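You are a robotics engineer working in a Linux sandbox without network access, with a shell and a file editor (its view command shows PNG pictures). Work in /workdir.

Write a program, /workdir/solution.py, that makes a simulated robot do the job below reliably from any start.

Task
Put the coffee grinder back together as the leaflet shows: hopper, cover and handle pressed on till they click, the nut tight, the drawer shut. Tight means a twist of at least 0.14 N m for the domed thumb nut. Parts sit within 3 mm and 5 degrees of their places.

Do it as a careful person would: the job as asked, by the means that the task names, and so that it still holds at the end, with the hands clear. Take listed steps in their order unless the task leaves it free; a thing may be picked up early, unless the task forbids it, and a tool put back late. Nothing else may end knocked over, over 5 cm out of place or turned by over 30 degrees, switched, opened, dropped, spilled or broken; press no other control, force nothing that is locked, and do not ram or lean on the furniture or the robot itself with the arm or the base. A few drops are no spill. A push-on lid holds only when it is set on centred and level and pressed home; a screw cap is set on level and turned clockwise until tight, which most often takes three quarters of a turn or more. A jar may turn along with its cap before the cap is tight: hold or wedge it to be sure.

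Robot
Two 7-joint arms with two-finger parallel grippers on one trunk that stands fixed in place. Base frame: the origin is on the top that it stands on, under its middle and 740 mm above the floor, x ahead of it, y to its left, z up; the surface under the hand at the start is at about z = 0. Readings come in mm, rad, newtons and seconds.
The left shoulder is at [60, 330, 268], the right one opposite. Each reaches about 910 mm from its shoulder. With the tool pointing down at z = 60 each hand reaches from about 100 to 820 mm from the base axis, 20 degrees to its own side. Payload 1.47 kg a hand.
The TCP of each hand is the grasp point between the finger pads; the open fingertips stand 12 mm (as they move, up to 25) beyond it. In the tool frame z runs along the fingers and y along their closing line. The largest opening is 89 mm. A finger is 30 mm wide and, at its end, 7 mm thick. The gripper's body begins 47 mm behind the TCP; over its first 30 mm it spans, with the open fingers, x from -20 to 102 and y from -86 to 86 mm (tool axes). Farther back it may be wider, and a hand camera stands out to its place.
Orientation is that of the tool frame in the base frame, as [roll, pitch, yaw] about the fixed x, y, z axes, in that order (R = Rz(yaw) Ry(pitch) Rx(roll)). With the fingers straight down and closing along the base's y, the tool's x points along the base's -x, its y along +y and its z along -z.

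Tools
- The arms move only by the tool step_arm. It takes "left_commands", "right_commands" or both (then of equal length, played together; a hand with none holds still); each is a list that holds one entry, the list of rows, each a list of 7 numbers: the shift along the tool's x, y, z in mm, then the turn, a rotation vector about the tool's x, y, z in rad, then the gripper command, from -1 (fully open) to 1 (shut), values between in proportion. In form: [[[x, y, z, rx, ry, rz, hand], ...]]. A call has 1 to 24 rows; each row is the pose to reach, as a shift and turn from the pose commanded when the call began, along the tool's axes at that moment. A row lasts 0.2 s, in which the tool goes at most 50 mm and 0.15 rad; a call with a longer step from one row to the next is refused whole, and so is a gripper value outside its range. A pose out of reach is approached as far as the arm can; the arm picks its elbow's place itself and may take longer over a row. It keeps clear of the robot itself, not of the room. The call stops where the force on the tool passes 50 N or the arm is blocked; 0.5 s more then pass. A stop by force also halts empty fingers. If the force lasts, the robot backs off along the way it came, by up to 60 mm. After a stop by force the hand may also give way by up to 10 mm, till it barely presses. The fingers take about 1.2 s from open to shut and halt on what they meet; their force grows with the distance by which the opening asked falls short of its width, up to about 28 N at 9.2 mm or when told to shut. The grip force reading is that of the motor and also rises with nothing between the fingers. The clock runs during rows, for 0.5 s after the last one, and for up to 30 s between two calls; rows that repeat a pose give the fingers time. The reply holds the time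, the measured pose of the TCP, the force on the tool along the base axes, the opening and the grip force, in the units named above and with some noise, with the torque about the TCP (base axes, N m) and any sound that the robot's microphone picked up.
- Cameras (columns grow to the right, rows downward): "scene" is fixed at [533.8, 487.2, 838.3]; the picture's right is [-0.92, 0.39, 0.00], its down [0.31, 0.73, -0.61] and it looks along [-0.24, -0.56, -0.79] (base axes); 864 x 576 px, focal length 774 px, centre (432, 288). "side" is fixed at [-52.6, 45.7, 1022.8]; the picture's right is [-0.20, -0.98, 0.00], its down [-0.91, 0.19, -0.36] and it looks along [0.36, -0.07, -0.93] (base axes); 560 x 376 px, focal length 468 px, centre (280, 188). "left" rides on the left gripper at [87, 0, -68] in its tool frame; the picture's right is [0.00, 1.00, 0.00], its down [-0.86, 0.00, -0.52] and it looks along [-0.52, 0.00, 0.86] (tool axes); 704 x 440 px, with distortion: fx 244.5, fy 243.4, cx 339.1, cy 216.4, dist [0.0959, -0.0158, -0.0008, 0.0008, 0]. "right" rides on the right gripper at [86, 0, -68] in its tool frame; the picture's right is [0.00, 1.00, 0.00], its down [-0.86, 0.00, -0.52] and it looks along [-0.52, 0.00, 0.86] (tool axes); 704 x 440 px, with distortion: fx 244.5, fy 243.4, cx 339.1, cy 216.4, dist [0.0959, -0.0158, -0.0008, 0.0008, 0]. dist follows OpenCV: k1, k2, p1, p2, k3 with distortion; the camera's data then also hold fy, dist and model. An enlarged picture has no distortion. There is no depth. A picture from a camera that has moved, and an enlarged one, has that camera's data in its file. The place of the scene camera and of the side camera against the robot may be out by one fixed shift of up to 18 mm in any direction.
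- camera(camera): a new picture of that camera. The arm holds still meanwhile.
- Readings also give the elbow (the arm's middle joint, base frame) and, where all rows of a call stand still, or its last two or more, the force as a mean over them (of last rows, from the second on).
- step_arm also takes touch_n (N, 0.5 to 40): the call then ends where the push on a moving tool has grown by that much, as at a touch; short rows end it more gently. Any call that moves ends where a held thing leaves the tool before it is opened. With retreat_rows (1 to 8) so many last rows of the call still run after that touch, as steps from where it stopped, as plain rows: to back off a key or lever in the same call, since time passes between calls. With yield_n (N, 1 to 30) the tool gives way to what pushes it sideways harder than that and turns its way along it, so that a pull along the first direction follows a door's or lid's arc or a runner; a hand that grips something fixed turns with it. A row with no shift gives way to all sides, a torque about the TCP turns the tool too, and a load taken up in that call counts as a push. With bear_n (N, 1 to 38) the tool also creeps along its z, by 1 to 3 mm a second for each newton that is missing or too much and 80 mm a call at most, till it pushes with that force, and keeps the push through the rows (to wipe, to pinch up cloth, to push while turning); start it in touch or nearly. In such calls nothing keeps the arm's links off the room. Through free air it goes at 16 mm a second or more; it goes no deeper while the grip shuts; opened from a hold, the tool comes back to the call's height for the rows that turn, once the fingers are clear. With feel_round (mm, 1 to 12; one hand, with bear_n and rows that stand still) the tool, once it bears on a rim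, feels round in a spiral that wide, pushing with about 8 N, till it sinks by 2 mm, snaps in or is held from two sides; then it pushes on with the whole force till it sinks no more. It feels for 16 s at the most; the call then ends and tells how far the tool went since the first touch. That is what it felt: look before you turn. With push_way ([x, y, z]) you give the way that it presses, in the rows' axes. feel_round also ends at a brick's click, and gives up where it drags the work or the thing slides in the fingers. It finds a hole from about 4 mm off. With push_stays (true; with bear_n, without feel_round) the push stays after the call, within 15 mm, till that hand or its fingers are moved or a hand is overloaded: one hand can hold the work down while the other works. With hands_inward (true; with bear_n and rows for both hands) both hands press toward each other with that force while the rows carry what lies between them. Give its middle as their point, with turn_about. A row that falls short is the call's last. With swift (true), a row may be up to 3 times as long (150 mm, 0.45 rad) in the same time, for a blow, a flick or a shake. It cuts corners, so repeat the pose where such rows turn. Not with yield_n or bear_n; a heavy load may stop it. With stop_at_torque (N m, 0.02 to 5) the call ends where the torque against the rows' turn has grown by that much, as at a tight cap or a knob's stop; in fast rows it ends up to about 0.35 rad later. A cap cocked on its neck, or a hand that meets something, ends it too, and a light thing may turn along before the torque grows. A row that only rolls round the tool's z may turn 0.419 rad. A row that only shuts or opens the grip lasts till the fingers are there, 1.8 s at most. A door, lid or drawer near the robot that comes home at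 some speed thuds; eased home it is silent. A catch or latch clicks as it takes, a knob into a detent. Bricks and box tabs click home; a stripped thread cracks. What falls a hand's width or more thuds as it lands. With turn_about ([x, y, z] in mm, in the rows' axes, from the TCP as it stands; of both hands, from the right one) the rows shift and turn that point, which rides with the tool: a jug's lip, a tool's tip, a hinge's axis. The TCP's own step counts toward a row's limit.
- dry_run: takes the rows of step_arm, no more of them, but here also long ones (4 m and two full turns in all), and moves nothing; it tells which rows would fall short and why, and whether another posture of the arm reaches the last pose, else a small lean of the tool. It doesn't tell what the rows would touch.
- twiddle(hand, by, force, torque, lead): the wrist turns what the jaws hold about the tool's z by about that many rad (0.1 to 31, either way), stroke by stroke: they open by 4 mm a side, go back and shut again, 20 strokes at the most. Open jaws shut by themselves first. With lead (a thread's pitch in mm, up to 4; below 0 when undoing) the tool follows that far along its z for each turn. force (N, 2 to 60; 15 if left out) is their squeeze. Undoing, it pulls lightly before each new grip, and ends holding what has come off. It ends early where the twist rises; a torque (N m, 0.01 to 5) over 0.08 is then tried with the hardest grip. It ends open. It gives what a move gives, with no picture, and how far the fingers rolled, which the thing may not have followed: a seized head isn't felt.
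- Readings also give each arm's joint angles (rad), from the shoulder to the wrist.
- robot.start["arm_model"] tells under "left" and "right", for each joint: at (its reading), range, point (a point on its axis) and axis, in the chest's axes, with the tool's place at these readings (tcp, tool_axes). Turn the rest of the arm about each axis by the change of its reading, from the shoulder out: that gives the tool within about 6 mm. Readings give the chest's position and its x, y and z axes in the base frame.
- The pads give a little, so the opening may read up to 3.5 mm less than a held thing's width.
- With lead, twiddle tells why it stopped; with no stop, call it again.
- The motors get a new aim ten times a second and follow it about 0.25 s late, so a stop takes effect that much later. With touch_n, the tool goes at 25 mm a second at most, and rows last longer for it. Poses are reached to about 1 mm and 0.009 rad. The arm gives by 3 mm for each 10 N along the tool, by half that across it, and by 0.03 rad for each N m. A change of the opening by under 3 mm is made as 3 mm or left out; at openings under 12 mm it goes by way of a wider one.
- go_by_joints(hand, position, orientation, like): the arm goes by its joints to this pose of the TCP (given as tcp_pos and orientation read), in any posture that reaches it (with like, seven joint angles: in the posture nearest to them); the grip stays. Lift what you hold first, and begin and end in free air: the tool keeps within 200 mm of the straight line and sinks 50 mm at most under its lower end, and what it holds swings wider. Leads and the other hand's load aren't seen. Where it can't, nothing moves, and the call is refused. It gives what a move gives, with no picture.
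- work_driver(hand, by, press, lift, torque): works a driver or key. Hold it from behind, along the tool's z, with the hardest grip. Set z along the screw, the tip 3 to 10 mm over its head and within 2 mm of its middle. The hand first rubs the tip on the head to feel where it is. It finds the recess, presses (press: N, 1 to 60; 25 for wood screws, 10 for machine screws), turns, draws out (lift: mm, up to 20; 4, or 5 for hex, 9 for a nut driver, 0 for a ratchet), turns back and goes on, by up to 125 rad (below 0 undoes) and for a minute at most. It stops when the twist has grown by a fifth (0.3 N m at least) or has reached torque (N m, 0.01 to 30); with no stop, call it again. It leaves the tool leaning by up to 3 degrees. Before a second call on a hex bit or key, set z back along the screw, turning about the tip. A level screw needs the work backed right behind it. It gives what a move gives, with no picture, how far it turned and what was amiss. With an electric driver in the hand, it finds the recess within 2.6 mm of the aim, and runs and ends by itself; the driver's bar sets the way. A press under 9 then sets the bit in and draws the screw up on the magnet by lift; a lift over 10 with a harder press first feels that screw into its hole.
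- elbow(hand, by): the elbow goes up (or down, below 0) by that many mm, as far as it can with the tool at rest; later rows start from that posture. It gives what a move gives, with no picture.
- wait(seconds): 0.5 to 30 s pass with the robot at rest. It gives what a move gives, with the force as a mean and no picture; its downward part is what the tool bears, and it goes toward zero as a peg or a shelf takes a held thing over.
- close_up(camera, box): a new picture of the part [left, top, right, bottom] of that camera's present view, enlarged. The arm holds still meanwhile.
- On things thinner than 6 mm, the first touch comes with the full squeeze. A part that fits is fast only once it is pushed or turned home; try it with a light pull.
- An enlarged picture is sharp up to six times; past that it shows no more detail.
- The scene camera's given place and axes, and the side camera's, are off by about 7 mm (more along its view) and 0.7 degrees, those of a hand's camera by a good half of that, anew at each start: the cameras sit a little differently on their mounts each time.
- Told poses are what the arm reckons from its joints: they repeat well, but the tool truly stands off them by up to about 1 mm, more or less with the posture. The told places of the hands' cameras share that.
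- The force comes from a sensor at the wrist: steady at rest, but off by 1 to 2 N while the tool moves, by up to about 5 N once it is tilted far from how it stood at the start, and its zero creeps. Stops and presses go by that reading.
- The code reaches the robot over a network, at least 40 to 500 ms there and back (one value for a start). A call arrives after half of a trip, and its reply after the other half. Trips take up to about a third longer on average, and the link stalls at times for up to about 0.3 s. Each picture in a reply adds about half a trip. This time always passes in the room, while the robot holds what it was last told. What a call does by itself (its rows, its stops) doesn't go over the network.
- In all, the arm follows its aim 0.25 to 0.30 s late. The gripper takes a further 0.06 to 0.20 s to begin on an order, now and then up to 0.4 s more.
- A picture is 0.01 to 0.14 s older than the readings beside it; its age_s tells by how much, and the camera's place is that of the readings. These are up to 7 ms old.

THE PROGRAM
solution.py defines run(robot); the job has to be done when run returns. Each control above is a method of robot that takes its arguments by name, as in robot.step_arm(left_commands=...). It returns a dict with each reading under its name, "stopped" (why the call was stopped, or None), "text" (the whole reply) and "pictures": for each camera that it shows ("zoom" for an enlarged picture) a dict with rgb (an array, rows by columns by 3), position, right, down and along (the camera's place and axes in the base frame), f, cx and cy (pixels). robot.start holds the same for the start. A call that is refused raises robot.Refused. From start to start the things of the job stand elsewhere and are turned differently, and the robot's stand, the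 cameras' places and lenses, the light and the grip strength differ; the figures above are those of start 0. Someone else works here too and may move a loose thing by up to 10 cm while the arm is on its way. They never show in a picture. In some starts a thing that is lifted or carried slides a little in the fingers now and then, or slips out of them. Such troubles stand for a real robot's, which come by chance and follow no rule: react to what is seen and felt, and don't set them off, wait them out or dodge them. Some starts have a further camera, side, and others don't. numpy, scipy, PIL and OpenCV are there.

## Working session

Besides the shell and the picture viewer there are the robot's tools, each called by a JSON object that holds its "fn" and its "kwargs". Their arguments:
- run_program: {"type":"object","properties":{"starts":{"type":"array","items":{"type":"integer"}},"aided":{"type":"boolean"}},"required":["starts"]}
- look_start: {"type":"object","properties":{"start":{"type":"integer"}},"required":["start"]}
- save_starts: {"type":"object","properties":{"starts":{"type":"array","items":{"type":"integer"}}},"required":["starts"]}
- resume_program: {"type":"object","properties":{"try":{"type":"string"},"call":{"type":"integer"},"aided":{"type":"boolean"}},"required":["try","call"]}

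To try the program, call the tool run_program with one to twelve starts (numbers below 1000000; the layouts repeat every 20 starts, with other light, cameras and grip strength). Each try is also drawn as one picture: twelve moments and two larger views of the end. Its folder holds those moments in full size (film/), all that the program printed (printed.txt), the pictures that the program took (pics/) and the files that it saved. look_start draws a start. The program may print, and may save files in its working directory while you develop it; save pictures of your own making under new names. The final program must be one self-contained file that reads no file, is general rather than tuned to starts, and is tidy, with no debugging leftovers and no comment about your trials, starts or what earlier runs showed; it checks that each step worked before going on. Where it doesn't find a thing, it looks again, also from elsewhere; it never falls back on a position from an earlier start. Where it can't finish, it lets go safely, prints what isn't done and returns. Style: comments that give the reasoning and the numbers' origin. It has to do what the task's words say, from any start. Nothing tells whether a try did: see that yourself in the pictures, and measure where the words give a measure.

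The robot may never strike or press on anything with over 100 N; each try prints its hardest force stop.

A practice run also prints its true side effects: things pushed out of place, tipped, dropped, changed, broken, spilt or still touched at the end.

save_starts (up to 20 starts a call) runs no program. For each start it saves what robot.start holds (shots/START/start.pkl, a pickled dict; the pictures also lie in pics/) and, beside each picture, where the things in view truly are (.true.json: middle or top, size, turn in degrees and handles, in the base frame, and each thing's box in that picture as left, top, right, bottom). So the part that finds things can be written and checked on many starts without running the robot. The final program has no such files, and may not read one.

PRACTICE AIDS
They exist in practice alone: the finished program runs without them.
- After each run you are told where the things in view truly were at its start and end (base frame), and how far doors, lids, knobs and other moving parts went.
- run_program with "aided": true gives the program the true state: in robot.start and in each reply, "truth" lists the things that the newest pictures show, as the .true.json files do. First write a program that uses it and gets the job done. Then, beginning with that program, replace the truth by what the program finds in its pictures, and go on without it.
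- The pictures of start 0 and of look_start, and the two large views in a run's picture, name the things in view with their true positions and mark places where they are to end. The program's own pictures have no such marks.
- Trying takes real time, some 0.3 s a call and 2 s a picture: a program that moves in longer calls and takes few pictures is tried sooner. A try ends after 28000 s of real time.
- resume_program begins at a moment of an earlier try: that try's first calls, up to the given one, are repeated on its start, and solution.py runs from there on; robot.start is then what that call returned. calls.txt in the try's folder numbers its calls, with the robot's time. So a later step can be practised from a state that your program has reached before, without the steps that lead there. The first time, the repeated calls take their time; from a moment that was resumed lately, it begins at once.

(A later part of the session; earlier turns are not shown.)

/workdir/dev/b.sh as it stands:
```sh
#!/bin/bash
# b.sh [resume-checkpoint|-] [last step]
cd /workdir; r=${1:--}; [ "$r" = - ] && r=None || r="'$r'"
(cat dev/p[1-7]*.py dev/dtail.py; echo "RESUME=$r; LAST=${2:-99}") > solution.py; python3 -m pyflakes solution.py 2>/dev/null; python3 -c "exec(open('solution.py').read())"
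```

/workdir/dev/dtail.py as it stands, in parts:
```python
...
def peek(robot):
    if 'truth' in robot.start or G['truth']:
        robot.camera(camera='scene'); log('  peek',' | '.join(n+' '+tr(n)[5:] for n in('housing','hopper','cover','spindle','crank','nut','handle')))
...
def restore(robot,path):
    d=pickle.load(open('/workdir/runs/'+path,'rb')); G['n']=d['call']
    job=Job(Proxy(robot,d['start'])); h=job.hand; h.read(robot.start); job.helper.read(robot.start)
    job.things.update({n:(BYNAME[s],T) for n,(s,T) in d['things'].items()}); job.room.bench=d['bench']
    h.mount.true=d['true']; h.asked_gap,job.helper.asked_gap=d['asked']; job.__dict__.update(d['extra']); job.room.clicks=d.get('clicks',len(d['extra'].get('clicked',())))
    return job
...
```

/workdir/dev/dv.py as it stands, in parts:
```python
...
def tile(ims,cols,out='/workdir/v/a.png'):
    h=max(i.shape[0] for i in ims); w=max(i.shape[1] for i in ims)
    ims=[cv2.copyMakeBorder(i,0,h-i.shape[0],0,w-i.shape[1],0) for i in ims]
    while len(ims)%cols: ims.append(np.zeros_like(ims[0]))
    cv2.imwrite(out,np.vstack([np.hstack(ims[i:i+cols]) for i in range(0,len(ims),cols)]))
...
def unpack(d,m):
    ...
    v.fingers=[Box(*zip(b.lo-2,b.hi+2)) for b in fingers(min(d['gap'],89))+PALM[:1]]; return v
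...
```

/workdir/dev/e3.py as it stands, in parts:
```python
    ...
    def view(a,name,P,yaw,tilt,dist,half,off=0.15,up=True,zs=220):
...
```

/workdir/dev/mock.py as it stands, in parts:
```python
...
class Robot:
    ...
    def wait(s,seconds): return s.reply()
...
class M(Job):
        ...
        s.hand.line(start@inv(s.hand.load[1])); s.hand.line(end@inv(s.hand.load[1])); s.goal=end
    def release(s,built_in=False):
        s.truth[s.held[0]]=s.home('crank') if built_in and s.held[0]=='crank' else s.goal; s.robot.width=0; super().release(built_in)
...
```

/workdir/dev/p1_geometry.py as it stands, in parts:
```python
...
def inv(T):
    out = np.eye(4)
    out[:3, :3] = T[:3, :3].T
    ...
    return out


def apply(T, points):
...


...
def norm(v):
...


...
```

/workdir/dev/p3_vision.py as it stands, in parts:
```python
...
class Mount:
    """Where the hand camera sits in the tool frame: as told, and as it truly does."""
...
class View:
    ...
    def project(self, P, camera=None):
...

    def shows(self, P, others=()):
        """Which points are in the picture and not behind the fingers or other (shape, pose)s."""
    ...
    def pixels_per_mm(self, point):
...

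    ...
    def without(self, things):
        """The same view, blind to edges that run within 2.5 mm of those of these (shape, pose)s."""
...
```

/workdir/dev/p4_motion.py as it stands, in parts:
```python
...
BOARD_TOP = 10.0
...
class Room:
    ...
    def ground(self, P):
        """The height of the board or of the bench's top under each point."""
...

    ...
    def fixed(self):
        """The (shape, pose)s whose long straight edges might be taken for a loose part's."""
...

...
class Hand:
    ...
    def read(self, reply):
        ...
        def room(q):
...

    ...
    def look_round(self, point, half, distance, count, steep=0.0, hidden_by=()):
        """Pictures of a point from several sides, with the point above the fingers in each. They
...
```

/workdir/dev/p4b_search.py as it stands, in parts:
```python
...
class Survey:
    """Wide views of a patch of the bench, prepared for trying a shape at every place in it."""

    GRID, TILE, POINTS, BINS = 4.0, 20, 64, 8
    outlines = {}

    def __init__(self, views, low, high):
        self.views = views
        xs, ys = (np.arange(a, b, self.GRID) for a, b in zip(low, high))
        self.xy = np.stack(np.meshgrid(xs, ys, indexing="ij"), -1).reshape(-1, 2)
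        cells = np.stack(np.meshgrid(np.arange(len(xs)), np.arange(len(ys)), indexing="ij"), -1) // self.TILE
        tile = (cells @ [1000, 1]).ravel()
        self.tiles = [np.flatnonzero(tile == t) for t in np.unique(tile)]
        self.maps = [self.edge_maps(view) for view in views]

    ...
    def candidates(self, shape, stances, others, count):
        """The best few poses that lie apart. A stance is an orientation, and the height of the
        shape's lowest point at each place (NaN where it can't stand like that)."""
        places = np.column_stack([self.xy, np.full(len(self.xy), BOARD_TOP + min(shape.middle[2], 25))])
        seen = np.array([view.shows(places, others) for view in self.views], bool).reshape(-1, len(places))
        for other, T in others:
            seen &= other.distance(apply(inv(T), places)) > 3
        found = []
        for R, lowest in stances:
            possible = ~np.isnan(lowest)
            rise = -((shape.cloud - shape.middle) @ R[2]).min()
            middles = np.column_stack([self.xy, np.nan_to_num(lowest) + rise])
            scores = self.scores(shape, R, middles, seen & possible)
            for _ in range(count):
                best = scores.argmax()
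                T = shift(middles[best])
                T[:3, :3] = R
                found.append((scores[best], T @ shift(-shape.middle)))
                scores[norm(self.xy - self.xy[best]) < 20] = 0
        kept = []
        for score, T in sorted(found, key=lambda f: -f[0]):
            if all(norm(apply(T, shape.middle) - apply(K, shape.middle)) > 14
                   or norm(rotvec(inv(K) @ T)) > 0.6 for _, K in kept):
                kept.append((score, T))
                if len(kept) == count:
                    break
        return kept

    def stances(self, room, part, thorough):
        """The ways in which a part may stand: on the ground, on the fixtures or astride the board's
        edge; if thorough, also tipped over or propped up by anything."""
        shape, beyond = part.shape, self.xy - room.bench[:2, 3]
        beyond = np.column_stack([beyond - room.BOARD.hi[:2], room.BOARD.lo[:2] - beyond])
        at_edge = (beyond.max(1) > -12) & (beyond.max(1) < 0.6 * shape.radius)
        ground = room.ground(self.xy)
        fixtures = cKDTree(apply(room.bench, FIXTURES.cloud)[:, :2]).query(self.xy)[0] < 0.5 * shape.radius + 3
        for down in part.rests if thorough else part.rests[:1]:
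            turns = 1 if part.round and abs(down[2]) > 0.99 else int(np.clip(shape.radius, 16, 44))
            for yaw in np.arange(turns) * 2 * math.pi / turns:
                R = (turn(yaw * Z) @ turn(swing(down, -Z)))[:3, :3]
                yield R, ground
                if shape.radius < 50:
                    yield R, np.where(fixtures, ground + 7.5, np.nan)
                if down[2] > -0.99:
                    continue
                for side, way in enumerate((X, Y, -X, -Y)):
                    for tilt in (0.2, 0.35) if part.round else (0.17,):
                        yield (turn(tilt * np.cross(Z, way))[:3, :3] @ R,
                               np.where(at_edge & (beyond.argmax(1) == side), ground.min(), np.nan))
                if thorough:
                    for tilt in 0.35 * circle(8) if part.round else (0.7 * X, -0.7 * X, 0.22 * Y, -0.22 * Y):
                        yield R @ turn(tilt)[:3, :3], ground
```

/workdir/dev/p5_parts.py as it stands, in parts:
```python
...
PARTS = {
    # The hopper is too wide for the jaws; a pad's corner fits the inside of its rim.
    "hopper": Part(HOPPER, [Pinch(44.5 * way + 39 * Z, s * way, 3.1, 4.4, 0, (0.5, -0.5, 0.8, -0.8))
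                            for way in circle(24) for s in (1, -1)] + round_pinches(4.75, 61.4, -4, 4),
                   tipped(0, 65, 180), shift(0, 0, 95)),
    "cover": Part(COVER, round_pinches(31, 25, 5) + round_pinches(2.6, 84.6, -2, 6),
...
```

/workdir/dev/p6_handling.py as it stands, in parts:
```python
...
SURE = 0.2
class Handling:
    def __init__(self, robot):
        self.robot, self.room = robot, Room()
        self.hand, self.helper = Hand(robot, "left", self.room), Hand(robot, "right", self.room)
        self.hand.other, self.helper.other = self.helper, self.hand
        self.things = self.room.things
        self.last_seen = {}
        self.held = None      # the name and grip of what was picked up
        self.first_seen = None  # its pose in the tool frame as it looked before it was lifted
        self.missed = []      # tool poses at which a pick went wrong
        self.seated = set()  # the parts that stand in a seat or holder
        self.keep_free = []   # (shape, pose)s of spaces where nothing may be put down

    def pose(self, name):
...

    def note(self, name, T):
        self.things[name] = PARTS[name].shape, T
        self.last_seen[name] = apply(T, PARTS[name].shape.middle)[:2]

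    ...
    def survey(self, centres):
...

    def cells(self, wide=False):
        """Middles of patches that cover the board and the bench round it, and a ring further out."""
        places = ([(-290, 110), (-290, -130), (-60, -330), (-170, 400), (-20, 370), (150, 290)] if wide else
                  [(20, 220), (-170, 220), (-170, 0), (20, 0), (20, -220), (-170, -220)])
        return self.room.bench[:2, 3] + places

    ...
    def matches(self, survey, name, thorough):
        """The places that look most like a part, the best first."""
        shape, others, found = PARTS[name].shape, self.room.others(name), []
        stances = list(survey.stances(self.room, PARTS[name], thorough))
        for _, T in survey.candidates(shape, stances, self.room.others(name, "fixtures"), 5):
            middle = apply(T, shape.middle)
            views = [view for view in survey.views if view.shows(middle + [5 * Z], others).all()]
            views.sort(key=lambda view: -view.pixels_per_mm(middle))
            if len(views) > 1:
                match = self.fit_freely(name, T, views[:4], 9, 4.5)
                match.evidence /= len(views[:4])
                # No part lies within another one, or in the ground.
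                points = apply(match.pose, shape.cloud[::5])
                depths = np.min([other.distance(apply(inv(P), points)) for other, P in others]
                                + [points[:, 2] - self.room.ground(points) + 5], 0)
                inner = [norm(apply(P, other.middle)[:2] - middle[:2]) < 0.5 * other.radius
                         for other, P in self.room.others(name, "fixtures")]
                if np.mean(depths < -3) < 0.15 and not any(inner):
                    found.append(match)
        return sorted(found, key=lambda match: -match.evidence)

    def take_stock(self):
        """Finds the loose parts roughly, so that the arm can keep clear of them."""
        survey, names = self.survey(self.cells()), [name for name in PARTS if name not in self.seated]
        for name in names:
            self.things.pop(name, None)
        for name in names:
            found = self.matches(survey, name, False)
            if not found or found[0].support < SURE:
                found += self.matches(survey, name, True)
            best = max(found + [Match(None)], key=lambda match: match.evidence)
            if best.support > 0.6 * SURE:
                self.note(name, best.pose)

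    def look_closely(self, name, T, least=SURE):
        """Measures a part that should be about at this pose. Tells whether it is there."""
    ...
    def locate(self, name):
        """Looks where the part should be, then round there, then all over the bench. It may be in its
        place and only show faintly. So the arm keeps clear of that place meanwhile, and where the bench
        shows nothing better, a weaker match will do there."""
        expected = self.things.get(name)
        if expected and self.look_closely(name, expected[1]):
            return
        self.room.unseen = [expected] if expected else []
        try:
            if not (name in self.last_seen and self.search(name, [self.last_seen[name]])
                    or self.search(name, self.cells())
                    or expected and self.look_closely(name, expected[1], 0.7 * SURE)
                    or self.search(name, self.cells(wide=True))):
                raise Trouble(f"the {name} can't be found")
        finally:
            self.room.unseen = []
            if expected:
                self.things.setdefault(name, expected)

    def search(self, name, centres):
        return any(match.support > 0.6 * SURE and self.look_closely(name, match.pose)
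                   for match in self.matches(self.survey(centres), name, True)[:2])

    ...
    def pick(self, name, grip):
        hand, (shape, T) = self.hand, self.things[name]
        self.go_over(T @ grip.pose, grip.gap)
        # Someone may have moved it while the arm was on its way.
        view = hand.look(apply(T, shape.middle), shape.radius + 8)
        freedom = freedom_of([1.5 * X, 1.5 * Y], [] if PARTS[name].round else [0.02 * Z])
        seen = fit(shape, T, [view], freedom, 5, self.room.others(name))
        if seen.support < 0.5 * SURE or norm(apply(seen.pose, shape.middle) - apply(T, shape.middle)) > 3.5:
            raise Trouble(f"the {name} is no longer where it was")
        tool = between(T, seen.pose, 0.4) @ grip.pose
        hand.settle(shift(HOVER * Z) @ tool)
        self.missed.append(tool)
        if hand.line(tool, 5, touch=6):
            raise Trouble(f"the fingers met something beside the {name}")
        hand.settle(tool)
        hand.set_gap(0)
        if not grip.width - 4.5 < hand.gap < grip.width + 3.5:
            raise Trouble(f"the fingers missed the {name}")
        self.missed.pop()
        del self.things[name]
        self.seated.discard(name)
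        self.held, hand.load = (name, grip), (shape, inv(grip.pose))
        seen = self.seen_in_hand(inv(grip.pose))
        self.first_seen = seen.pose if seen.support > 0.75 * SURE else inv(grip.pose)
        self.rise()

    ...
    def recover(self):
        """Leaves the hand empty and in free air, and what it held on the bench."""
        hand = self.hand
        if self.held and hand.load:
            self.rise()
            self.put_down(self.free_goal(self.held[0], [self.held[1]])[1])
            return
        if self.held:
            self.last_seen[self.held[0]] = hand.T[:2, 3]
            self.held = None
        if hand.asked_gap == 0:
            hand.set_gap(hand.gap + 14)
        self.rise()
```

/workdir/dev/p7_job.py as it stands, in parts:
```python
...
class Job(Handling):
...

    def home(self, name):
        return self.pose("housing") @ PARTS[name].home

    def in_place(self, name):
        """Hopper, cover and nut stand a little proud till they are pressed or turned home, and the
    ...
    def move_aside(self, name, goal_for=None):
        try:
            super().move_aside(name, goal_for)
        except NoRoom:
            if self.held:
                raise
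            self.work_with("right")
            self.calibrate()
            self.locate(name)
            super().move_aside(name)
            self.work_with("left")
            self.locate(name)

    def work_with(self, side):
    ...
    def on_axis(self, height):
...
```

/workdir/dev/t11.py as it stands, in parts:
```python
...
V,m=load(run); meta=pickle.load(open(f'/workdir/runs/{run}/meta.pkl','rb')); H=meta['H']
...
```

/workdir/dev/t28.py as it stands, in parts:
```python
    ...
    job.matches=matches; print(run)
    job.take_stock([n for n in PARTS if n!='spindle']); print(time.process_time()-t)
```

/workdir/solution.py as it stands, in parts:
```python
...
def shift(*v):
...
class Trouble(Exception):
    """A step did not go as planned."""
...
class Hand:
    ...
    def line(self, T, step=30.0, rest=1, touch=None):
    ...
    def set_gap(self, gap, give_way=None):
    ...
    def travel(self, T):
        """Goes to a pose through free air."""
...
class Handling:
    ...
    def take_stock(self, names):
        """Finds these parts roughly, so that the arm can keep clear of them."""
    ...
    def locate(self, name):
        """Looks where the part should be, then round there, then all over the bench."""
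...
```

```bash
cd /workdir; python3 - <<'E'
def sub(p,a,b):
    s=open(p).read(); assert s.count(a)==1,(p,a,s.count(a)); open(p,'w').write(s.replace(a,b))
p='dev/p4b_search.py'
sub(p,'''    """Wide views of a patch of the bench, prepared for trying a shape at every place in it."""''','''    """Wide views of a patch of the bench, or of a higher top, prepared for trying a shape at every
    place in it."""''')
sub(p,'''    def __init__(self, views, low, high):
        self.views = views
''','''    def __init__(self, views, low, high, top=None):
        self.views, self.top = views, top
''')
sub(p,'''        places = np.column_stack([self.xy, np.full(len(self.xy), BOARD_TOP + min(shape.middle[2], 25))])
''','''        height = (self.top or BOARD_TOP) + np.clip(shape.middle[2], 4, 25)
        places = np.column_stack([self.xy, np.full(len(self.xy), height)])
''')
sub(p,'''        ground = room.ground(self.xy)
''','''        ground = np.full(len(self.xy), self.top) if self.top else room.ground(self.xy)
''')
p='dev/p6_handling.py'
sub(p,'''    def cells(self, wide=False):''','''    def survey_housing(self):
        """What drops on its way to its seat may come to lie on the housing's top."""
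        top = apply(self.pose("housing"), 95 * Z)
        views = [view.without(self.room.fixed()) for view in self.hand.look_round(top, 100, 280, 5, steep=0.6)]
        return Survey(views, top[:2] - 60, top[:2] + 60, top[2])

    def cells(self, wide=False):''')
sub(p,'''                if np.mean(depths < -3) < 0.15 and not any(inner):''','''                if np.mean(depths < -3) < 0.15 and (survey.top or not any(inner)):''')
sub(p,'''        survey, names = self.survey(self.cells()), [name for name in PARTS if name not in self.seated]
''','''        survey, names = self.survey(self.cells()), [name for name in PARTS if name not in self.seated | {"spindle"}]
''')
sub(p,'''            if not (name in self.last_seen and self.search(name, [self.last_seen[name]])
                    or self.search(name, self.cells())
                    or expected and self.look_closely(name, expected[1], 0.7 * SURE)
                    or self.search(name, self.cells(wide=True))):''','''            if not (name in self.last_seen and self.search(name, self.survey([self.last_seen[name]]))
                    or self.search(name, self.survey(self.cells()))
                    or self.search(name, self.survey_housing())
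                    or expected and self.look_closely(name, expected[1], 0.7 * SURE)
                    or self.search(name, self.survey(self.cells(wide=True)))):''')
sub(p,'''    def search(self, name, centres):''','''    def search(self, name, survey):''')
sub(p,'''                   for match in self.matches(self.survey(centres), name, True)[:2])''','''                   for match in self.matches(survey, name, True)[:2])''')
sub(p,'''        self.missed = []      #''','''        self.taken_from = None
        self.missed = []      #''')
sub(p,'''        self.held, hand.load = (name, grip), (shape, inv(grip.pose))
''','''        self.held, self.taken_from, hand.load = (name, grip), T, (shape, inv(grip.pose))
''')
sub(p,'''        if self.held:
            self.last_seen[self.held[0]] = hand.T[:2, 3]
            self.held = None
''','''        if self.held:
            # What slipped out may have dropped back to where it stood, or on into its seat.
            (name, grip), self.held = self.held, None
            lost_at = (hand.T @ inv(grip.pose))[:2, 3]
            self.note(name, min(self.taken_from, self.home(name), key=lambda T: norm(T[:2, 3] - lost_at)))
            self.last_seen[name] = lost_at
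''')
sub(p,'''    def note(self, name, T):''','''    def home(self, name):
        return self.pose("housing") @ PARTS[name].home

    def note(self, name, T):''')
sub('dev/p7_job.py','''    def home(self, name):
        return self.pose("housing") @ PARTS[name].home

''','')
E
sed -i 's/built_in/seated/g' dev/mock.py dev/mocklib.py; dev/b.sh -; sed -n '/def look_closely/,/def levelled/p' dev/p6_handling.py
```

```text
    def look_closely(self, name, T, least=SURE):
        """Measures a part that should be about at this pose. Tells whether it is there."""
        part, shape = PARTS[name], PARTS[name].shape
        middle = apply(T, shape.middle)
        self.things[name] = shape, T
        views = self.hand.look_round(middle, shape.radius + 22, 165 + shape.radius, 3, 0.5, self.room.others(name))
        del self.things[name]
        # A part in a seat is partly hidden, and is hardly to be mistaken there.
        if name in self.seated:
            best = self.fit_freely(name, T, views, 9)
            if best.support > 0.6 * SURE:
                self.note(name, best.pose)
                return True
            self.seated.discard(name)
        bare = [view.without(self.room.fixed()) for view in views]
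        best = self.fit_freely(name, T, bare, 9)
        if middle[2] < 70 and (best.support < 1.5 * SURE or not part.round):
            for other in self.matches(Survey(bare, middle[:2] - 36, middle[:2] + 36), name, True)[:2]:
                best = max(best, self.fit_freely(name, other.pose, bare, 3), key=lambda match: match.evidence)
        if best.support < least:
            return False
        self.note(name, self.levelled(name, self.fit_freely(name, best.pose, views, 3), views))
        return True

    def levelled(self, name, match, views):
```

```bash
cd /workdir; python3 - <<'E'
def sub(p,a,b):
    s=open(p).read(); assert s.count(a)==1,(p,a,s.count(a)); open(p,'w').write(s.replace(a,b))
sub('dev/p7_job.py','''        self.locate(name)
        return not self.in_place(name)
''','''        self.locate(name)
        if self.in_place(name):
            self.seated.add(name)
        return not self.in_place(name)
''')
sub('dev/t28.py',"job.take_stock([n for n in PARTS if n!='spindle'])","job.take_stock()")
sub('dev/dtail.py',"job.__dict__.update(d['extra']);","job.__dict__.update(d['extra']); job.seated=set(d['extra'].get('seated') or d['extra'].get('built_in',set())|{'spindle'});")
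E
python3 dev/t28.py 047_start44 046_start67 2>&1 | grep "washer\|nut\|start"
cat > dev/x2.py <<'E'

# ---- dev test: parts that end up in awkward places
_check=Handling.check_load; _rise=Handling.rise; X2=dict(ring=0,spindle=0)
def lose(s):
    s.hand.load=None; s.hand.set_gap(s.held[1].width+8); s.hand.asked_gap=s.held[1].width+8; s.robot.wait(seconds=2); peek(s.robot); raise Trouble('TEST drop')
_pick=Handling.pick
def pick(s,name,grip):
    _pick(s,name,grip); h=s.hand
    if name=='ring' and X2['ring']==0:
        X2['ring']=1; T=h.T@h.load[1]; goal=shift(s.on_axis(112)+(-30,34,0)-T[:3,3])@T
        h.travel(shift(30*Z)@goal@inv(h.load[1])); h.line(goal@inv(h.load[1]),10); lose(s)
    if name=='spindle' and X2['spindle']<2:
        X2['spindle']+=1
        if X2['spindle']==2:
            T=h.T@h.load[1]; goal=shift(apply(s.room.bench,np.array([-130,-40,70.]))-T[:3,3])@T; h.travel(goal@inv(h.load[1]))
        lose(s)
Handling.pick=pick
E
dev/b.sh 047_start44/ck_1.pkl 3; cat dev/x2.py >> solution.py; python3 -c "exec(open('solution.py').read())"; grep CHECKPOINT runs/047_start44/printed.txt
```

```text
047_start44
  washer False (0.34 e27 [ 416. -349.   17.] t7) (0.00 e-0 [ 379. -242.   13.] t22)
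  nut False (0.40 e14 [ 380. -242.   13.] t3) (0.15 e4 [ 587. -142.   14.] t5) (0.12 e2 [ 489. -427.   12.] t19)
046_start67
  washer False (0.45 e43 [ 440. -258.   11.] t3) (0.00 e-0 [ 107. -345.   -1.] t9) (0.00 e-0 [ 181. -100.    1.] t6)
  nut False (0.27 e16 [ 504. -307.    8.] t5) (0.06 e-4 [ 372. -176.   20.] t2) (0.06 e-4 [  98. -369.    9.] t8)
[70 143s] CHECKPOINT 0 real 186 cpu 50
[144 259s] CHECKPOINT 1 real 368 cpu 60
[188 330s] CHECKPOINT 2 real 474 cpu 72
```

{"fn": "resume_program", "kwargs": {"try": "047_start44", "call": 144, "aided": true}}

```text
start 44: the program ran to its end; ended at 1559 s after 797 calls; force stops 0; side effects: none; picture: runs/048_start44/film.png
truly, at the start (base frame, mm): grounds drawer middle [231.0, -147.0, 29.0], turned -122.0 degrees; burr ring middle [248.0, 41.0, 26.0], turned -17.0 degrees; burr spindle middle [475.0, -280.0, 86.0], turned -90.0 degrees; knurled collar middle [475.0, -350.0, 20.0], turned -90.0 degrees; fibre washer middle [415.0, -350.0, 20.0], turned -90.0 degrees; grinder crank middle [453.0, -439.0, 12.0], turned -170.0 degrees; bean hopper middle [518.0, 97.0, 27.0], turned 125.0 degrees; hopper cover middle [343.0, 15.0, 29.0], turned -90.0 degrees; domed thumb nut middle [378.0, -244.0, 20.0], turned -83.0 degrees; crank handle middle [413.0, 92.0, 17.0], turned 12.0 degrees; grinder housing middle [420.0, -155.0, 58.0], turned -90.0 degrees; coffee grinder work board middle [365.0, -155.0, 21.0], turned -90.0 degrees; coffee grinder leaflet middle [630.0, -320.0, 133.0], turned -90.0 degrees; little blue t-shirt middle [486.0, 333.0, 35.0], its own corners (two of the hem, then the upper outer ends) [[411.0, 334.0, 2.0], [477.0, 340.0, 1.0], [539.0, 241.0, 1.0], [428.0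, 415.0, 1.0]], the middle of its top edge [576.0, 310.0, 2.0], 21% lying open
truly, at the end (base frame, mm): grounds drawer middle [404.0, -155.0, 39.0], turned -90.0 degrees; burr ring middle [421.0, -155.0, 99.0], turned -17.0 degrees; burr spindle middle [378.0, -213.0, 24.0], turned -102.0 degrees; knurled collar middle [475.0, -350.0, 20.0], turned -90.0 degrees; fibre washer middle [415.0, -350.0, 20.0], turned -90.0 degrees; grinder crank middle [453.0, -439.0, 12.0], turned -170.0 degrees; bean hopper middle [518.0, 97.0, 27.0], turned 125.0 degrees; hopper cover middle [343.0, 15.0, 29.0], turned -90.0 degrees; domed thumb nut middle [378.0, -244.0, 20.0], turned -83.0 degrees; crank handle middle [413.0, 92.0, 17.0], turned 12.0 degrees; grinder housing middle [421.0, -155.0, 58.0], turned -90.0 degrees; little blue t-shirt middle [486.0, 333.0, 35.0], its own corners (two of the hem, then the upper outer ends) [[411.0, 334.0, 2.0], [477.0, 340.0, 1.0], [539.0, 241.0, 1.0], [428.0, 415.0, 1.0]], the middle of its top edge [576.0, 310.0, 2.0], 21% lying open; coffee grinder work board middle [365.0, -155.0, 21.0], turned -90.0 degrees
s]  fit look_closely spindle 0.01 e-58 [ 419.6 -153.1  136.3] y-89.6 t3.5 moved [-1.3  1.2 -2.9] 3.5deg TRUE [378.0, -213.0, 24.0] y-102.0 t90
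[808 1326s]  matches spindle True (0.15 e11 [ 134. -539.   15.] t91) (0.15 e9 [  83. -558.    6.] t93) (0.13 e8 [  58. -553.   10.] t94)
[808 1326s]  fit look_closely spindle 0.00 e-0 [ 134.4 -539.5   14.7] y12.5 t90.8 moved [0. 0. 0.] 0.0deg TRUE [378.0, -213.0, 24.0] y-102.0 t90
[808 1326s]  matches spindle True 
[808 1326s]  fit look_closely spindle 0.00 e-0 [  83.  -558.5    5.6] y0.5 t93.1 moved [0. 0. 0.] 0.0deg TRUE [378.0, -213.0, 24.0] y-102.0 t90
[808 1326s]  matches spindle True 
Trying again: the spindle can't be found
[811 1341s]   peek housing [421.0, -155.0, 58.0] y-90.0 t0 | hopper [518.0, 97.0, 27.0] y125.0 t10 | cover [343.0, 15.0, 29.0] y-90.0 t0 | spindle [378.0, -213.0, 24.0] y-102.0 t90 | crank [453.0, -439.0, 12.0] y-170.0 t0 | nut [378.0, -244.0, 20.0] y-83.0 t0 | handle [413.0, 92.0, 17.0] y12.0 t0
[817 1350s]  fit look_closely spindle 0.03 e-38 [ 420.5 -155.6  138.1] y-89.2 t8.0 moved [-0.4 -1.2 -1. ] 8.0deg TRUE [378.0, -213.0, 24.0] y-102.0 t90
[823 1359s]  matches spindle True (0.08 e-2 [ 366. -211.   14.] t92)
[872 1430s]  matches spindle True (0.07 e-7 [ 113. -397.    5.] t96) (0.04 e-17 [ 473. -527.    7.] t96) (0.03 e-17 [ 241. -529.    4.] t94)
[882 1455s]  matches spindle True (0.04 e-15 [ 370. -170.  116.] t94) (0.04 e-17 [ 381. -121.  115.] t90) (0.04 e-17 [ 392. -111.  112.] t93)
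[888 1464s]  fit look_closely spindle 0.01 e-58 [ 419.6 -150.9  138.8] y-89.5 t2.6 moved [-1.4  3.4 -0.4] 2.6deg TRUE [378.0, -213.0, 24.0] y-102.0 t90
[938 1544s]  matches spindle True (0.16 e18 [ 135. -542.   13.] t89) (0.13 e7 [  84. -557.    7.] t94) (0.07 e-7 [  56. -554.   11.] t96)
[938 1544s]  fit look_closely spindle 0.00 e-0 [ 134.9 -541.9   12.5] y172.8 t88.9 moved [0. 0. 0.] 0.0deg TRUE [378.0, -213.0, 24.0] y-102.0 t90
[938 1544s]  matches spindle True 
[938 1544s]  fit look_closely spindle 0.00 e-0 [  83.7 -556.6    7.5] y0.7 t94.0 moved [0. 0. 0.] 0.0deg TRUE [378.0, -213.0, 24.0] y-102.0 t90
[938 1544s]  matches spindle True 
Trying again: the spindle can't be found
[941 1559s]   peek housing [421.0, -155.0, 58.0] y-90.0 t0 | hopper [518.0, 97.0, 27.0] y125.0 t10 | cover [343.0, 15.0, 29.0] y-90.0 t0 | spindle [378.0, -213.0, 24.0] y-102.0 t90 | crank [453.0, -439.0, 12.0] y-170.0 t0 | nut [378.0, -244.0, 20.0] y-83.0 t0 | handle [413.0, 92.0, 17.0] y12.0 t0
[941 1559s] NOT DONE spindle
```

```bash
cd /workdir; cut -c1-190 runs/048_start44/printed.txt | sed -n '1,78p' | sed 's/housing \[421.*spindle/spindle/'; ls runs/048_start44 | grep survey | head -5
```

```text
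[144 0s] ===== burr ring
[150 267s]  fit look_closely ring 0.47 e299 [247.9  41.9  26.3] y-0.0 t0.3 moved [ 0.1  0.  -0. ] 0.3deg TRUE [248.0, 41.0, 26.0] y-17.0 t0
[150 267s]  fit look_closely ring 0.52 e341 [247.9  41.9  26.4] y-0.0 t0.3 moved [-0.   0.   0.1] 0.0deg TRUE [248.0, 41.0, 26.0] y-17.0 t0
[150 267s]  fit levelled ring 0.52 e336 [247.7  41.8  26. ] y-0.0 t0.0 moved [-0.2 -0.1  0. ] 0.0deg TRUE [248.0, 41.0, 26.0] y-17.0 t0
[150 267s] pick ring lean 0.00 cost 1.0 gap 68 w 52.2 [ 0.    0.   46.64]
[154 280s]  fit pick ring 0.53 e115 [247.4  42.3  26. ] y-0.0 t0.0 moved [-0.3  0.5  0. ] 0.0deg TRUE [248.0, 41.0, 26.0] y-17.0 t0
[166 293s]  fit seen_in_hand ring 0.56 e106 [248.6  42.5  27.1] y-0.1 t0.5 moved [0.2 0.1 1. ] 0.4deg TRUE [249.0, 42.0, 26.0] y-17.0 t0
[167 295s]  gap 51.9
[174 304s]   peek spindle [475.0, -280.0, 86.0] y-90.0 t0 | crank [453
Trying again: TEST drop
[177 307s]   peek spindle [475.0, -280.0, 86.0] y-90.0 t0 | crank [453
[184 319s]  fit look_closely ring 0.02 e-48 [ 419.  -155.1  100.1] y0.5 t5.0 moved [-1.9 -0.8  1.1] 5.0deg TRUE [391.0, -122.0, 121.0] y-17.0 t0
[190 327s]  matches ring True (0.12 e2 [ 515. -124.   26.] t72)
[197 339s]  fit look_closely ring 0.05 e-37 [ 511.6 -123.7   25.8] y0.2 t74.5 moved [-3.5  0.4  0.1] 3.1deg TRUE [391.0, -122.0, 121.0] y-17.0 t0
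[197 339s]  matches ring True (0.07 e-5 [ 495. -128.   43.] t69) (0.05 e-9 [ 496. -149.   40.] t75) (0.04 e-10 [ 495. -156.   38.] t73)
[197 339s]  fit look_closely ring 0.07 e-17 [ 495.3 -128.3   43.8] y-179.9 t68.1 moved [ 0.1 -0.3  0.7] 1.0deg TRUE [391.0, -122.0, 121.0] y-17.0 t0
[197 339s]  fit look_closely ring 0.02 e-41 [ 495.7 -149.5   39.5] y179.9 t74.4 moved [-0.1 -0.1 -0.3] 0.7deg TRUE [391.0, -122.0, 121.0] y-17.0 t0
[236 395s]  matches ring True (0.11 e1 [ 587. -474.   23.] t77) (0.10 e-0 [ 488. -143.   30.] t74) (0.09 e-1 [ 488. -169.   28.] t75)
[246 420s]  matches ring True (0.43 e88 [ 391. -121.  121.] t0) (0.06 e-10 [ 389. -117.  126.] t70) (0.04 e-14 [ 386. -126.  130.] t78)
[252 430s]  fit look_closely ring 0.45 e279 [ 391.3 -120.7  121.5] y-0.0 t0.1 moved [ 0.5 -0.1  0.3] 0.2deg TRUE [391.0, -122.0, 121.0] y-17.0 t0
[252 430s]  fit look_closely ring 0.48 e301 [ 391.2 -120.6  121.5] y-0.0 t0.1 moved [-0.  0.  0.] 0.0deg TRUE [391.0, -122.0, 121.0] y-17.0 t0
[252 430s] pick ring lean 0.00 cost 1.1 gap 68 w 52.2 [ 0.    0.   46.64]
[256 444s]  fit pick ring 0.50 e107 [ 391.2 -120.4  121.5] y-0.0 t0.1 moved [-0.1  0.3  0. ] 0.0deg TRUE [391.0, -122.0, 121.0] y-17.0 t0
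[268 458s]  fit seen_in_hand ring 0.48 e88 [ 391.5 -120.6  122.5] y-0.1 t0.7 moved [0.  0.1 0.6] 0.3deg TRUE [391.0, -121.0, 121.0] y-17.0 t0
[269 460s]  gap 51.9
[271 461s]  fit seen_in_hand ring 0.53 e99 [ 420.5 -154.7  143.4] y0.4 t0.4 moved [-0.1  0.  -0.6] 0.2deg TRUE [420.0, -155.0, 142.0] y-16.0 t0
[271 461s]  load [0. 0. 0.] y0.0 t0.0 51.9 TRUE [420.0, -155.0, 142.0] y-16.0 t0
[272 462s]   force [ 420.4 -154.3  173.9] [-0.1 -0.1 -2. ]
[278 474s]  fed ring [ 0.5 -0.4  1.1]
[287 487s]  fit look_closely ring 0.52 e292 [ 421.1 -154.6   99.5] y0.4 t0.2 moved [-0.3  0.  -0.6] 0.2deg TRUE [421.0, -156.0, 99.0] y-16.0 t0
[288 488s] CHECKPOINT 2 real 671 cpu 43
[288 488s] ===== spindle
[294 497s]  fit look_closely spindle 0.21 e69 [ 475.1 -279.1   86.3] y-90.0 t0.2 moved [ 0.4 -0.2  0.2] 0.2deg TRUE [475.0, -280.0, 86.0] y-90.0 t0
[294 497s] pick spindle lean 0.20 cost 1.3 gap 24 w 7.9 [ -2.6    0.   131.34]
[299 508s]  fit pick spindle 0.22 e27 [ 474.7 -278.5   86.3] y-90.0 t0.2 moved [-0.4  0.6  0. ] 0.0deg TRUE [475.0, -280.0, 86.0] y-90.0 t0
[311 521s]  fit seen_in_hand spindle 0.14 e5 [ 474.8 -278.3   88. ] y-89.8 t1.0 moved [-0.3  0.8  1.7] 1.1deg TRUE [475.0, -280.0, 86.0] y-90.0 t0
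[312 523s]  gap 8.0
[316 528s]   peek spindle [478.0, -280.0, 86.0] y-90.0 t2 | crank [453
Trying again: TEST drop
[319 530s]   peek spindle [478.0, -280.0, 86.0] y-90.0 t2 | crank [453
[326 542s]  fit look_closely spindle 0.19 e56 [ 477.6 -279.6   86. ] y-90.0 t2.5 moved [ 2.5 -0.4 -0.3] 2.5deg TRUE [478.0, -280.0, 86.0] y-90.0 t2
[334 553s]  matches spindle True (0.11 e2 [ 531. -310.   17.] t91) (0.05 e-3 [ 421. -410.   10.] t92) (0.04 e-4 [ 405. -410.   12.] t91)
[380 624s]  matches spindle True (0.07 e-8 [ 113. -396.    4.] t95) (0.04 e-9 [ 472. -528.    6.] t99) (0.05 e-14 [ 240. -526.    8.] t99)
[390 649s]  matches spindle True (0.04 e-14 [ 393. -214.  113.] t93) (0.05 e-14 [ 371. -170.  115.] t96) (0.04 e-16 [ 372. -134.  114.] t90)
[396 659s]  fit look_closely spindle 0.19 e52 [ 477.5 -279.5   87.2] y-90.0 t2.5 moved [ 2.4 -0.4  0.9] 2.5deg TRUE [478.0, -280.0, 86.0] y-90.0 t2
[396 659s]  fit look_closely spindle 0.20 e56 [ 477.5 -279.5   87.3] y-90.0 t2.5 moved [0.  0.  0.1] 0.0deg TRUE [478.0, -280.0, 86.0] y-90.0 t2
[396 659s] pick spindle lean 0.20 cost 1.3 gap 24 w 7.9 [ -2.25  -1.3  131.34]
[401 669s]  fit pick spindle 0.23 e28 [ 477.6 -279.6   87.3] y-90.0 t2.5 moved [ 0.1 -0.2  0. ] 0.0deg TRUE [478.0, -280.0, 86.0] y-90.0 t2
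[413 682s]  fit seen_in_hand spindle 0.14 e5 [ 477.8 -279.    89. ] y-89.9 t2.1 moved [0.2 0.2 1.8] 0.7deg TRUE [478.0, -280.0, 86.0] y-90.0 t2
[414 684s]  gap 8.0
[421 693s]   peek spindle [378.0, -213.0, 24.0] y-102.0 t90 | crank [4
Trying again: TEST drop
[424 696s]   peek spindle [378.0, -213.0, 24.0] y-102.0 t90 | crank [4
[431 708s]  fit look_closely spindle 0.04 e-32 [ 418.7 -153.9  139.1] y-89.5 t5.5 moved [-2.2  0.4 -0. ] 5.5deg TRUE [378.0, -213.0, 24.0] y-102.0 t90
[438 718s]  matches spindle True (0.09 e-0 [ 373. -215.   16.] t83) (0.06 e-4 [ 364. -206.   18.] t102) (0.04 e-7 [ 359. -338.   16.] t88)
[485 787s]  matches spindle True (0.07 e-8 [ 118. -204.   11.] t97) (0.06 e-8 [ 113. -398.    4.] t96) (0.04 e-12 [ 241. -530.    3.] t94)
[496 815s]  matches spindle True (0.04 e-15 [ 369. -154.  115.] t90) (0.04 e-16 [ 392. -112.  112.] t93) (0.04 e-17 [ 381. -121.  114.] t91)
[502 824s]  fit look_closely spindle 0.02 e-52 [ 422.7 -151.3  137.8] y-89.5 t4.7 moved [ 1.8  3.  -1.4] 4.7deg TRUE [378.0, -213.0, 24.0] y-102.0 t90
[552 899s]  matches spindle True (0.15 e12 [  58. -553.    9.] t92) (0.14 e10 [ 135. -541.   13.] t90) (0.11 e1 [  85. -551.   12.] t98)
[552 899s]  fit look_closely spindle 0.00 e-0 [  58.1 -553.3    9.5] y-1.5 t92.4 moved [0. 0. 0.] 0.0deg TRUE [378.0, -213.0, 24.0] y-102.0 t90
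[552 899s]  matches spindle True 
[552 899s]  fit look_closely spindle 0.00 e-0 [ 134.7 -541.4   12.9] y24.7 t90.4 moved [0. 0. 0.] 0.0deg TRUE [378.0, -213.0, 24.0] y-102.0 t90
[552 899s]  matches spindle True 
Trying again: the spindle can't be found
[555 914s]   peek spindle [378.0, -213.0, 24.0] y-102.0 t90 | crank [4
[561 925s]  fit look_closely spindle 0.02 e-40 [ 420.2 -156.7  134.3] y-89.5 t3.1 moved [-0.7 -2.4 -4.9] 3.1deg TRUE [378.0, -213.0, 24.0] y-102.0 t90
[567 933s]  matches spindle True (0.06 e-7 [ 353. -206.   22.] t87)
[614 1002s]  matches spindle True (0.04 e-8 [ 360. -528.    7.] t101) (0.04 e-16 [ 473. -528.    6.] t95) (0.04 e-16 [ 477. -527.    7.] t97)
[624 1028s]  matches spindle True (0.04 e-16 [ 371. -171.  115.] t95) (0.03 e-19 [ 392. -112.  112.] t93) (0.03 e-19 [ 380. -123.  115.] t90)
[630 1037s]  fit look_closely spindle 0.02 e-52 [ 420.  -152.2  136.3] y-89.6 t3.7 moved [-0.9  2.1 -2.8] 3.7deg TRUE [378.0, -213.0, 24.0] y-102.0 t90
[679 1113s]  matches spindle True (0.16 e15 [  57. -555.    8.] t92) (0.12 e4 [ 143. -538.   16.] t93) (0.06 e-6 [ 23. 269.   5.] t90)
[679 1113s]  fit look_closely spindle 0.00 e-0 [  57.  -555.1    8.1] y0.1 t92.4 moved [0. 0. 0.] 0.0deg TRUE [378.0, -213.0, 24.0] y-102.0 t90
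[679 1113s]  matches spindle True 
Trying again: the spindle can't be found
[682 1128s]   peek spindle [378.0, -213.0, 24.0] y-102.0 t90 | crank [
[688 1136s]  fit look_closely spindle 0.03 e-35 [ 421.7 -155.6  137.5] y-89.4 t4.7 moved [ 0.8 -1.3 -1.6] 4.7deg TRUE [378.0, -213.0, 24.0] y-102.0 t90
[694 1144s]  matches spindle True (0.08 e-3 [ 357. -201.   14.] t93) (0.02 e-10 [ 362. -213.   27.] t97)
[741 1212s]  matches spindle True (0.08 e-5 [ 113. -397.    4.] t95) (0.05 e-15 [ 118. -203.   11.] t99) (0.04 e-16 [ 358. -528.    8.] t98)
survey_0190.pkl
survey_0236.pkl
survey_0334.pkl
survey_0380.pkl
survey_0438.pkl
```

```bash
cd /workdir; cat > dev/t33.py <<'E'
exec(open('/workdir/dev/dv.py').read())
def survey(path):
    d=pickle.load(open('/workdir/runs/'+path,'rb')); m=Mount(d['views'][0]['told']); m.true=d['views'][0]['true']
    d['views']=[unpack(v,m) for v in d['views']]; return d
d=survey('048_start44/survey_0438.pkl'); e=survey('048_start44/survey_0485.pkl')
p=np.array([378,-213,24.])
vs=d['views']+sorted([v for v in e['views'] if v.shows(p[None]).all()],key=lambda v:-v.pixels_per_mm(p))[:3]
ims=[]
for v in vs:
    u=v.project(p); s=110*v.pixels_per_mm(p); im=(255*(v.rgb[:,:,::-1]/255.)**0.7).astype(np.uint8)
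    A=np.array([[280/s,0,280-u[0]*280/s],[0,280/s,280-u[1]*280/s]]); ims.append(cv2.warpAffine(im,A,(560,560),flags=cv2.INTER_CUBIC))
tile(ims,3)
E
python3 dev/t33.py
```

```text
(no output)
```

View /workdir/v/a.png

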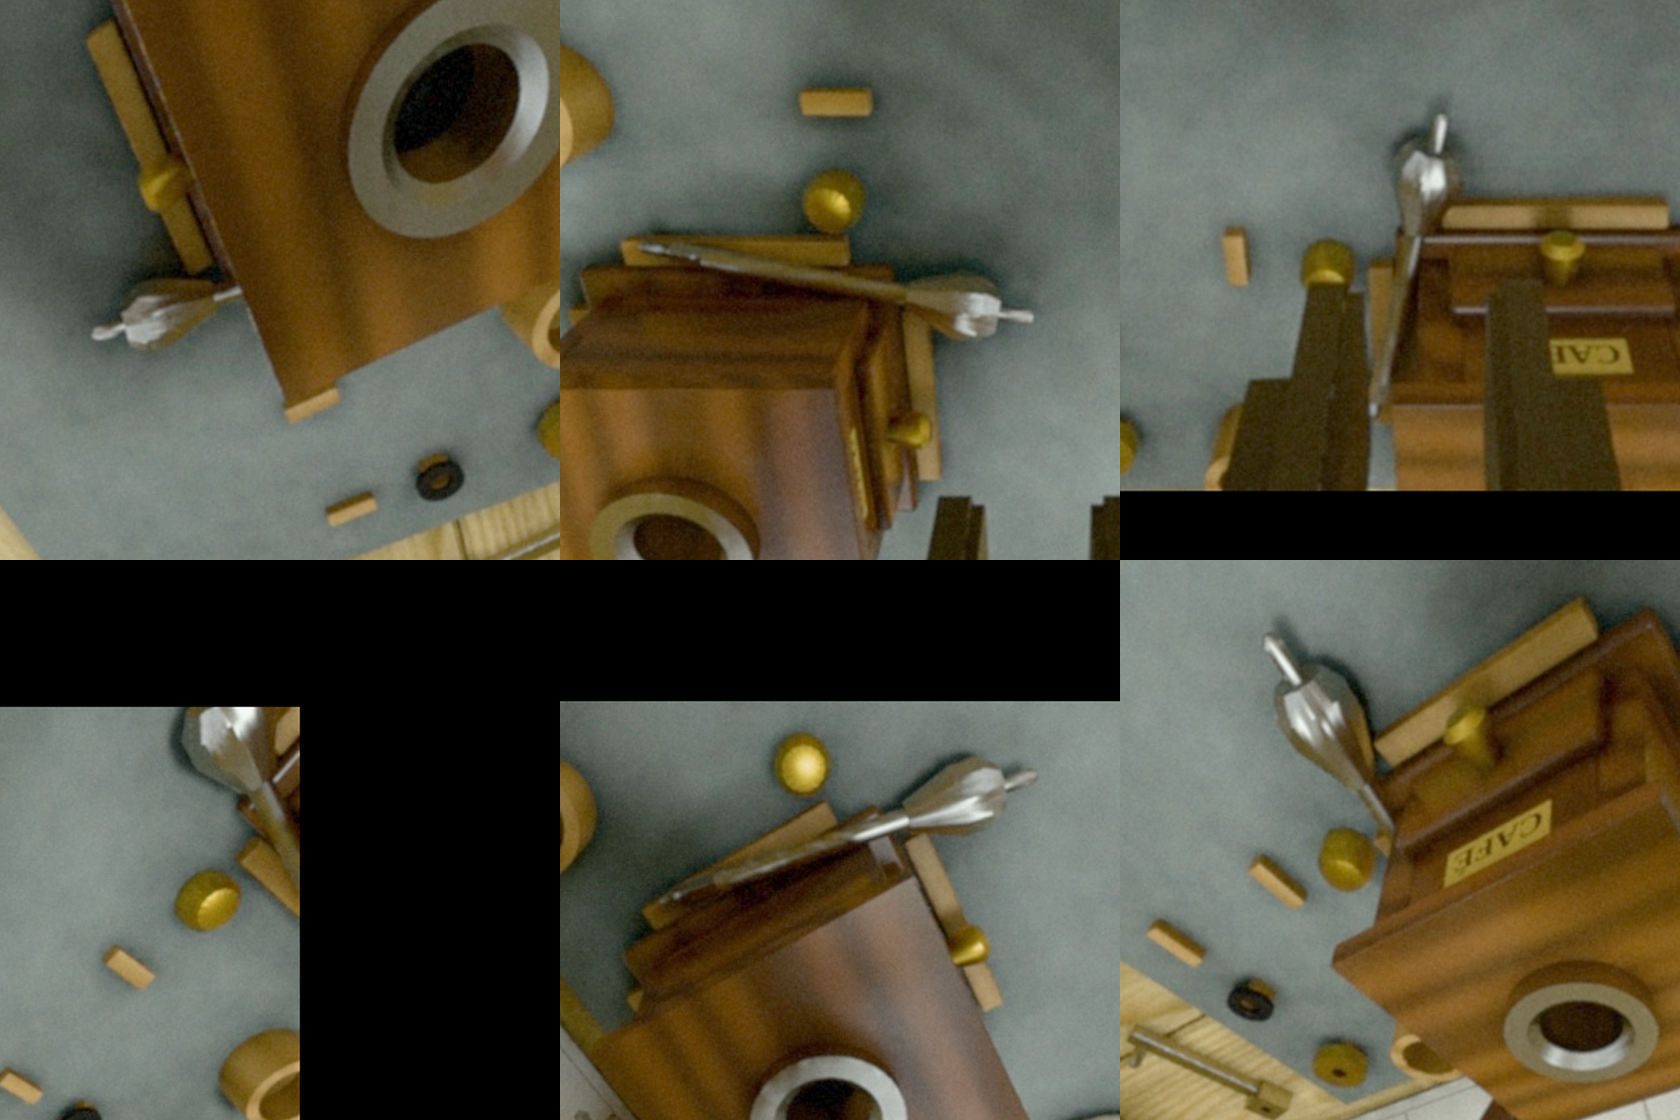

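```bash
cd /workdir; dev/b.sh -; tail -1 solution.py
```

```text
RESUME=None; LAST=99
```

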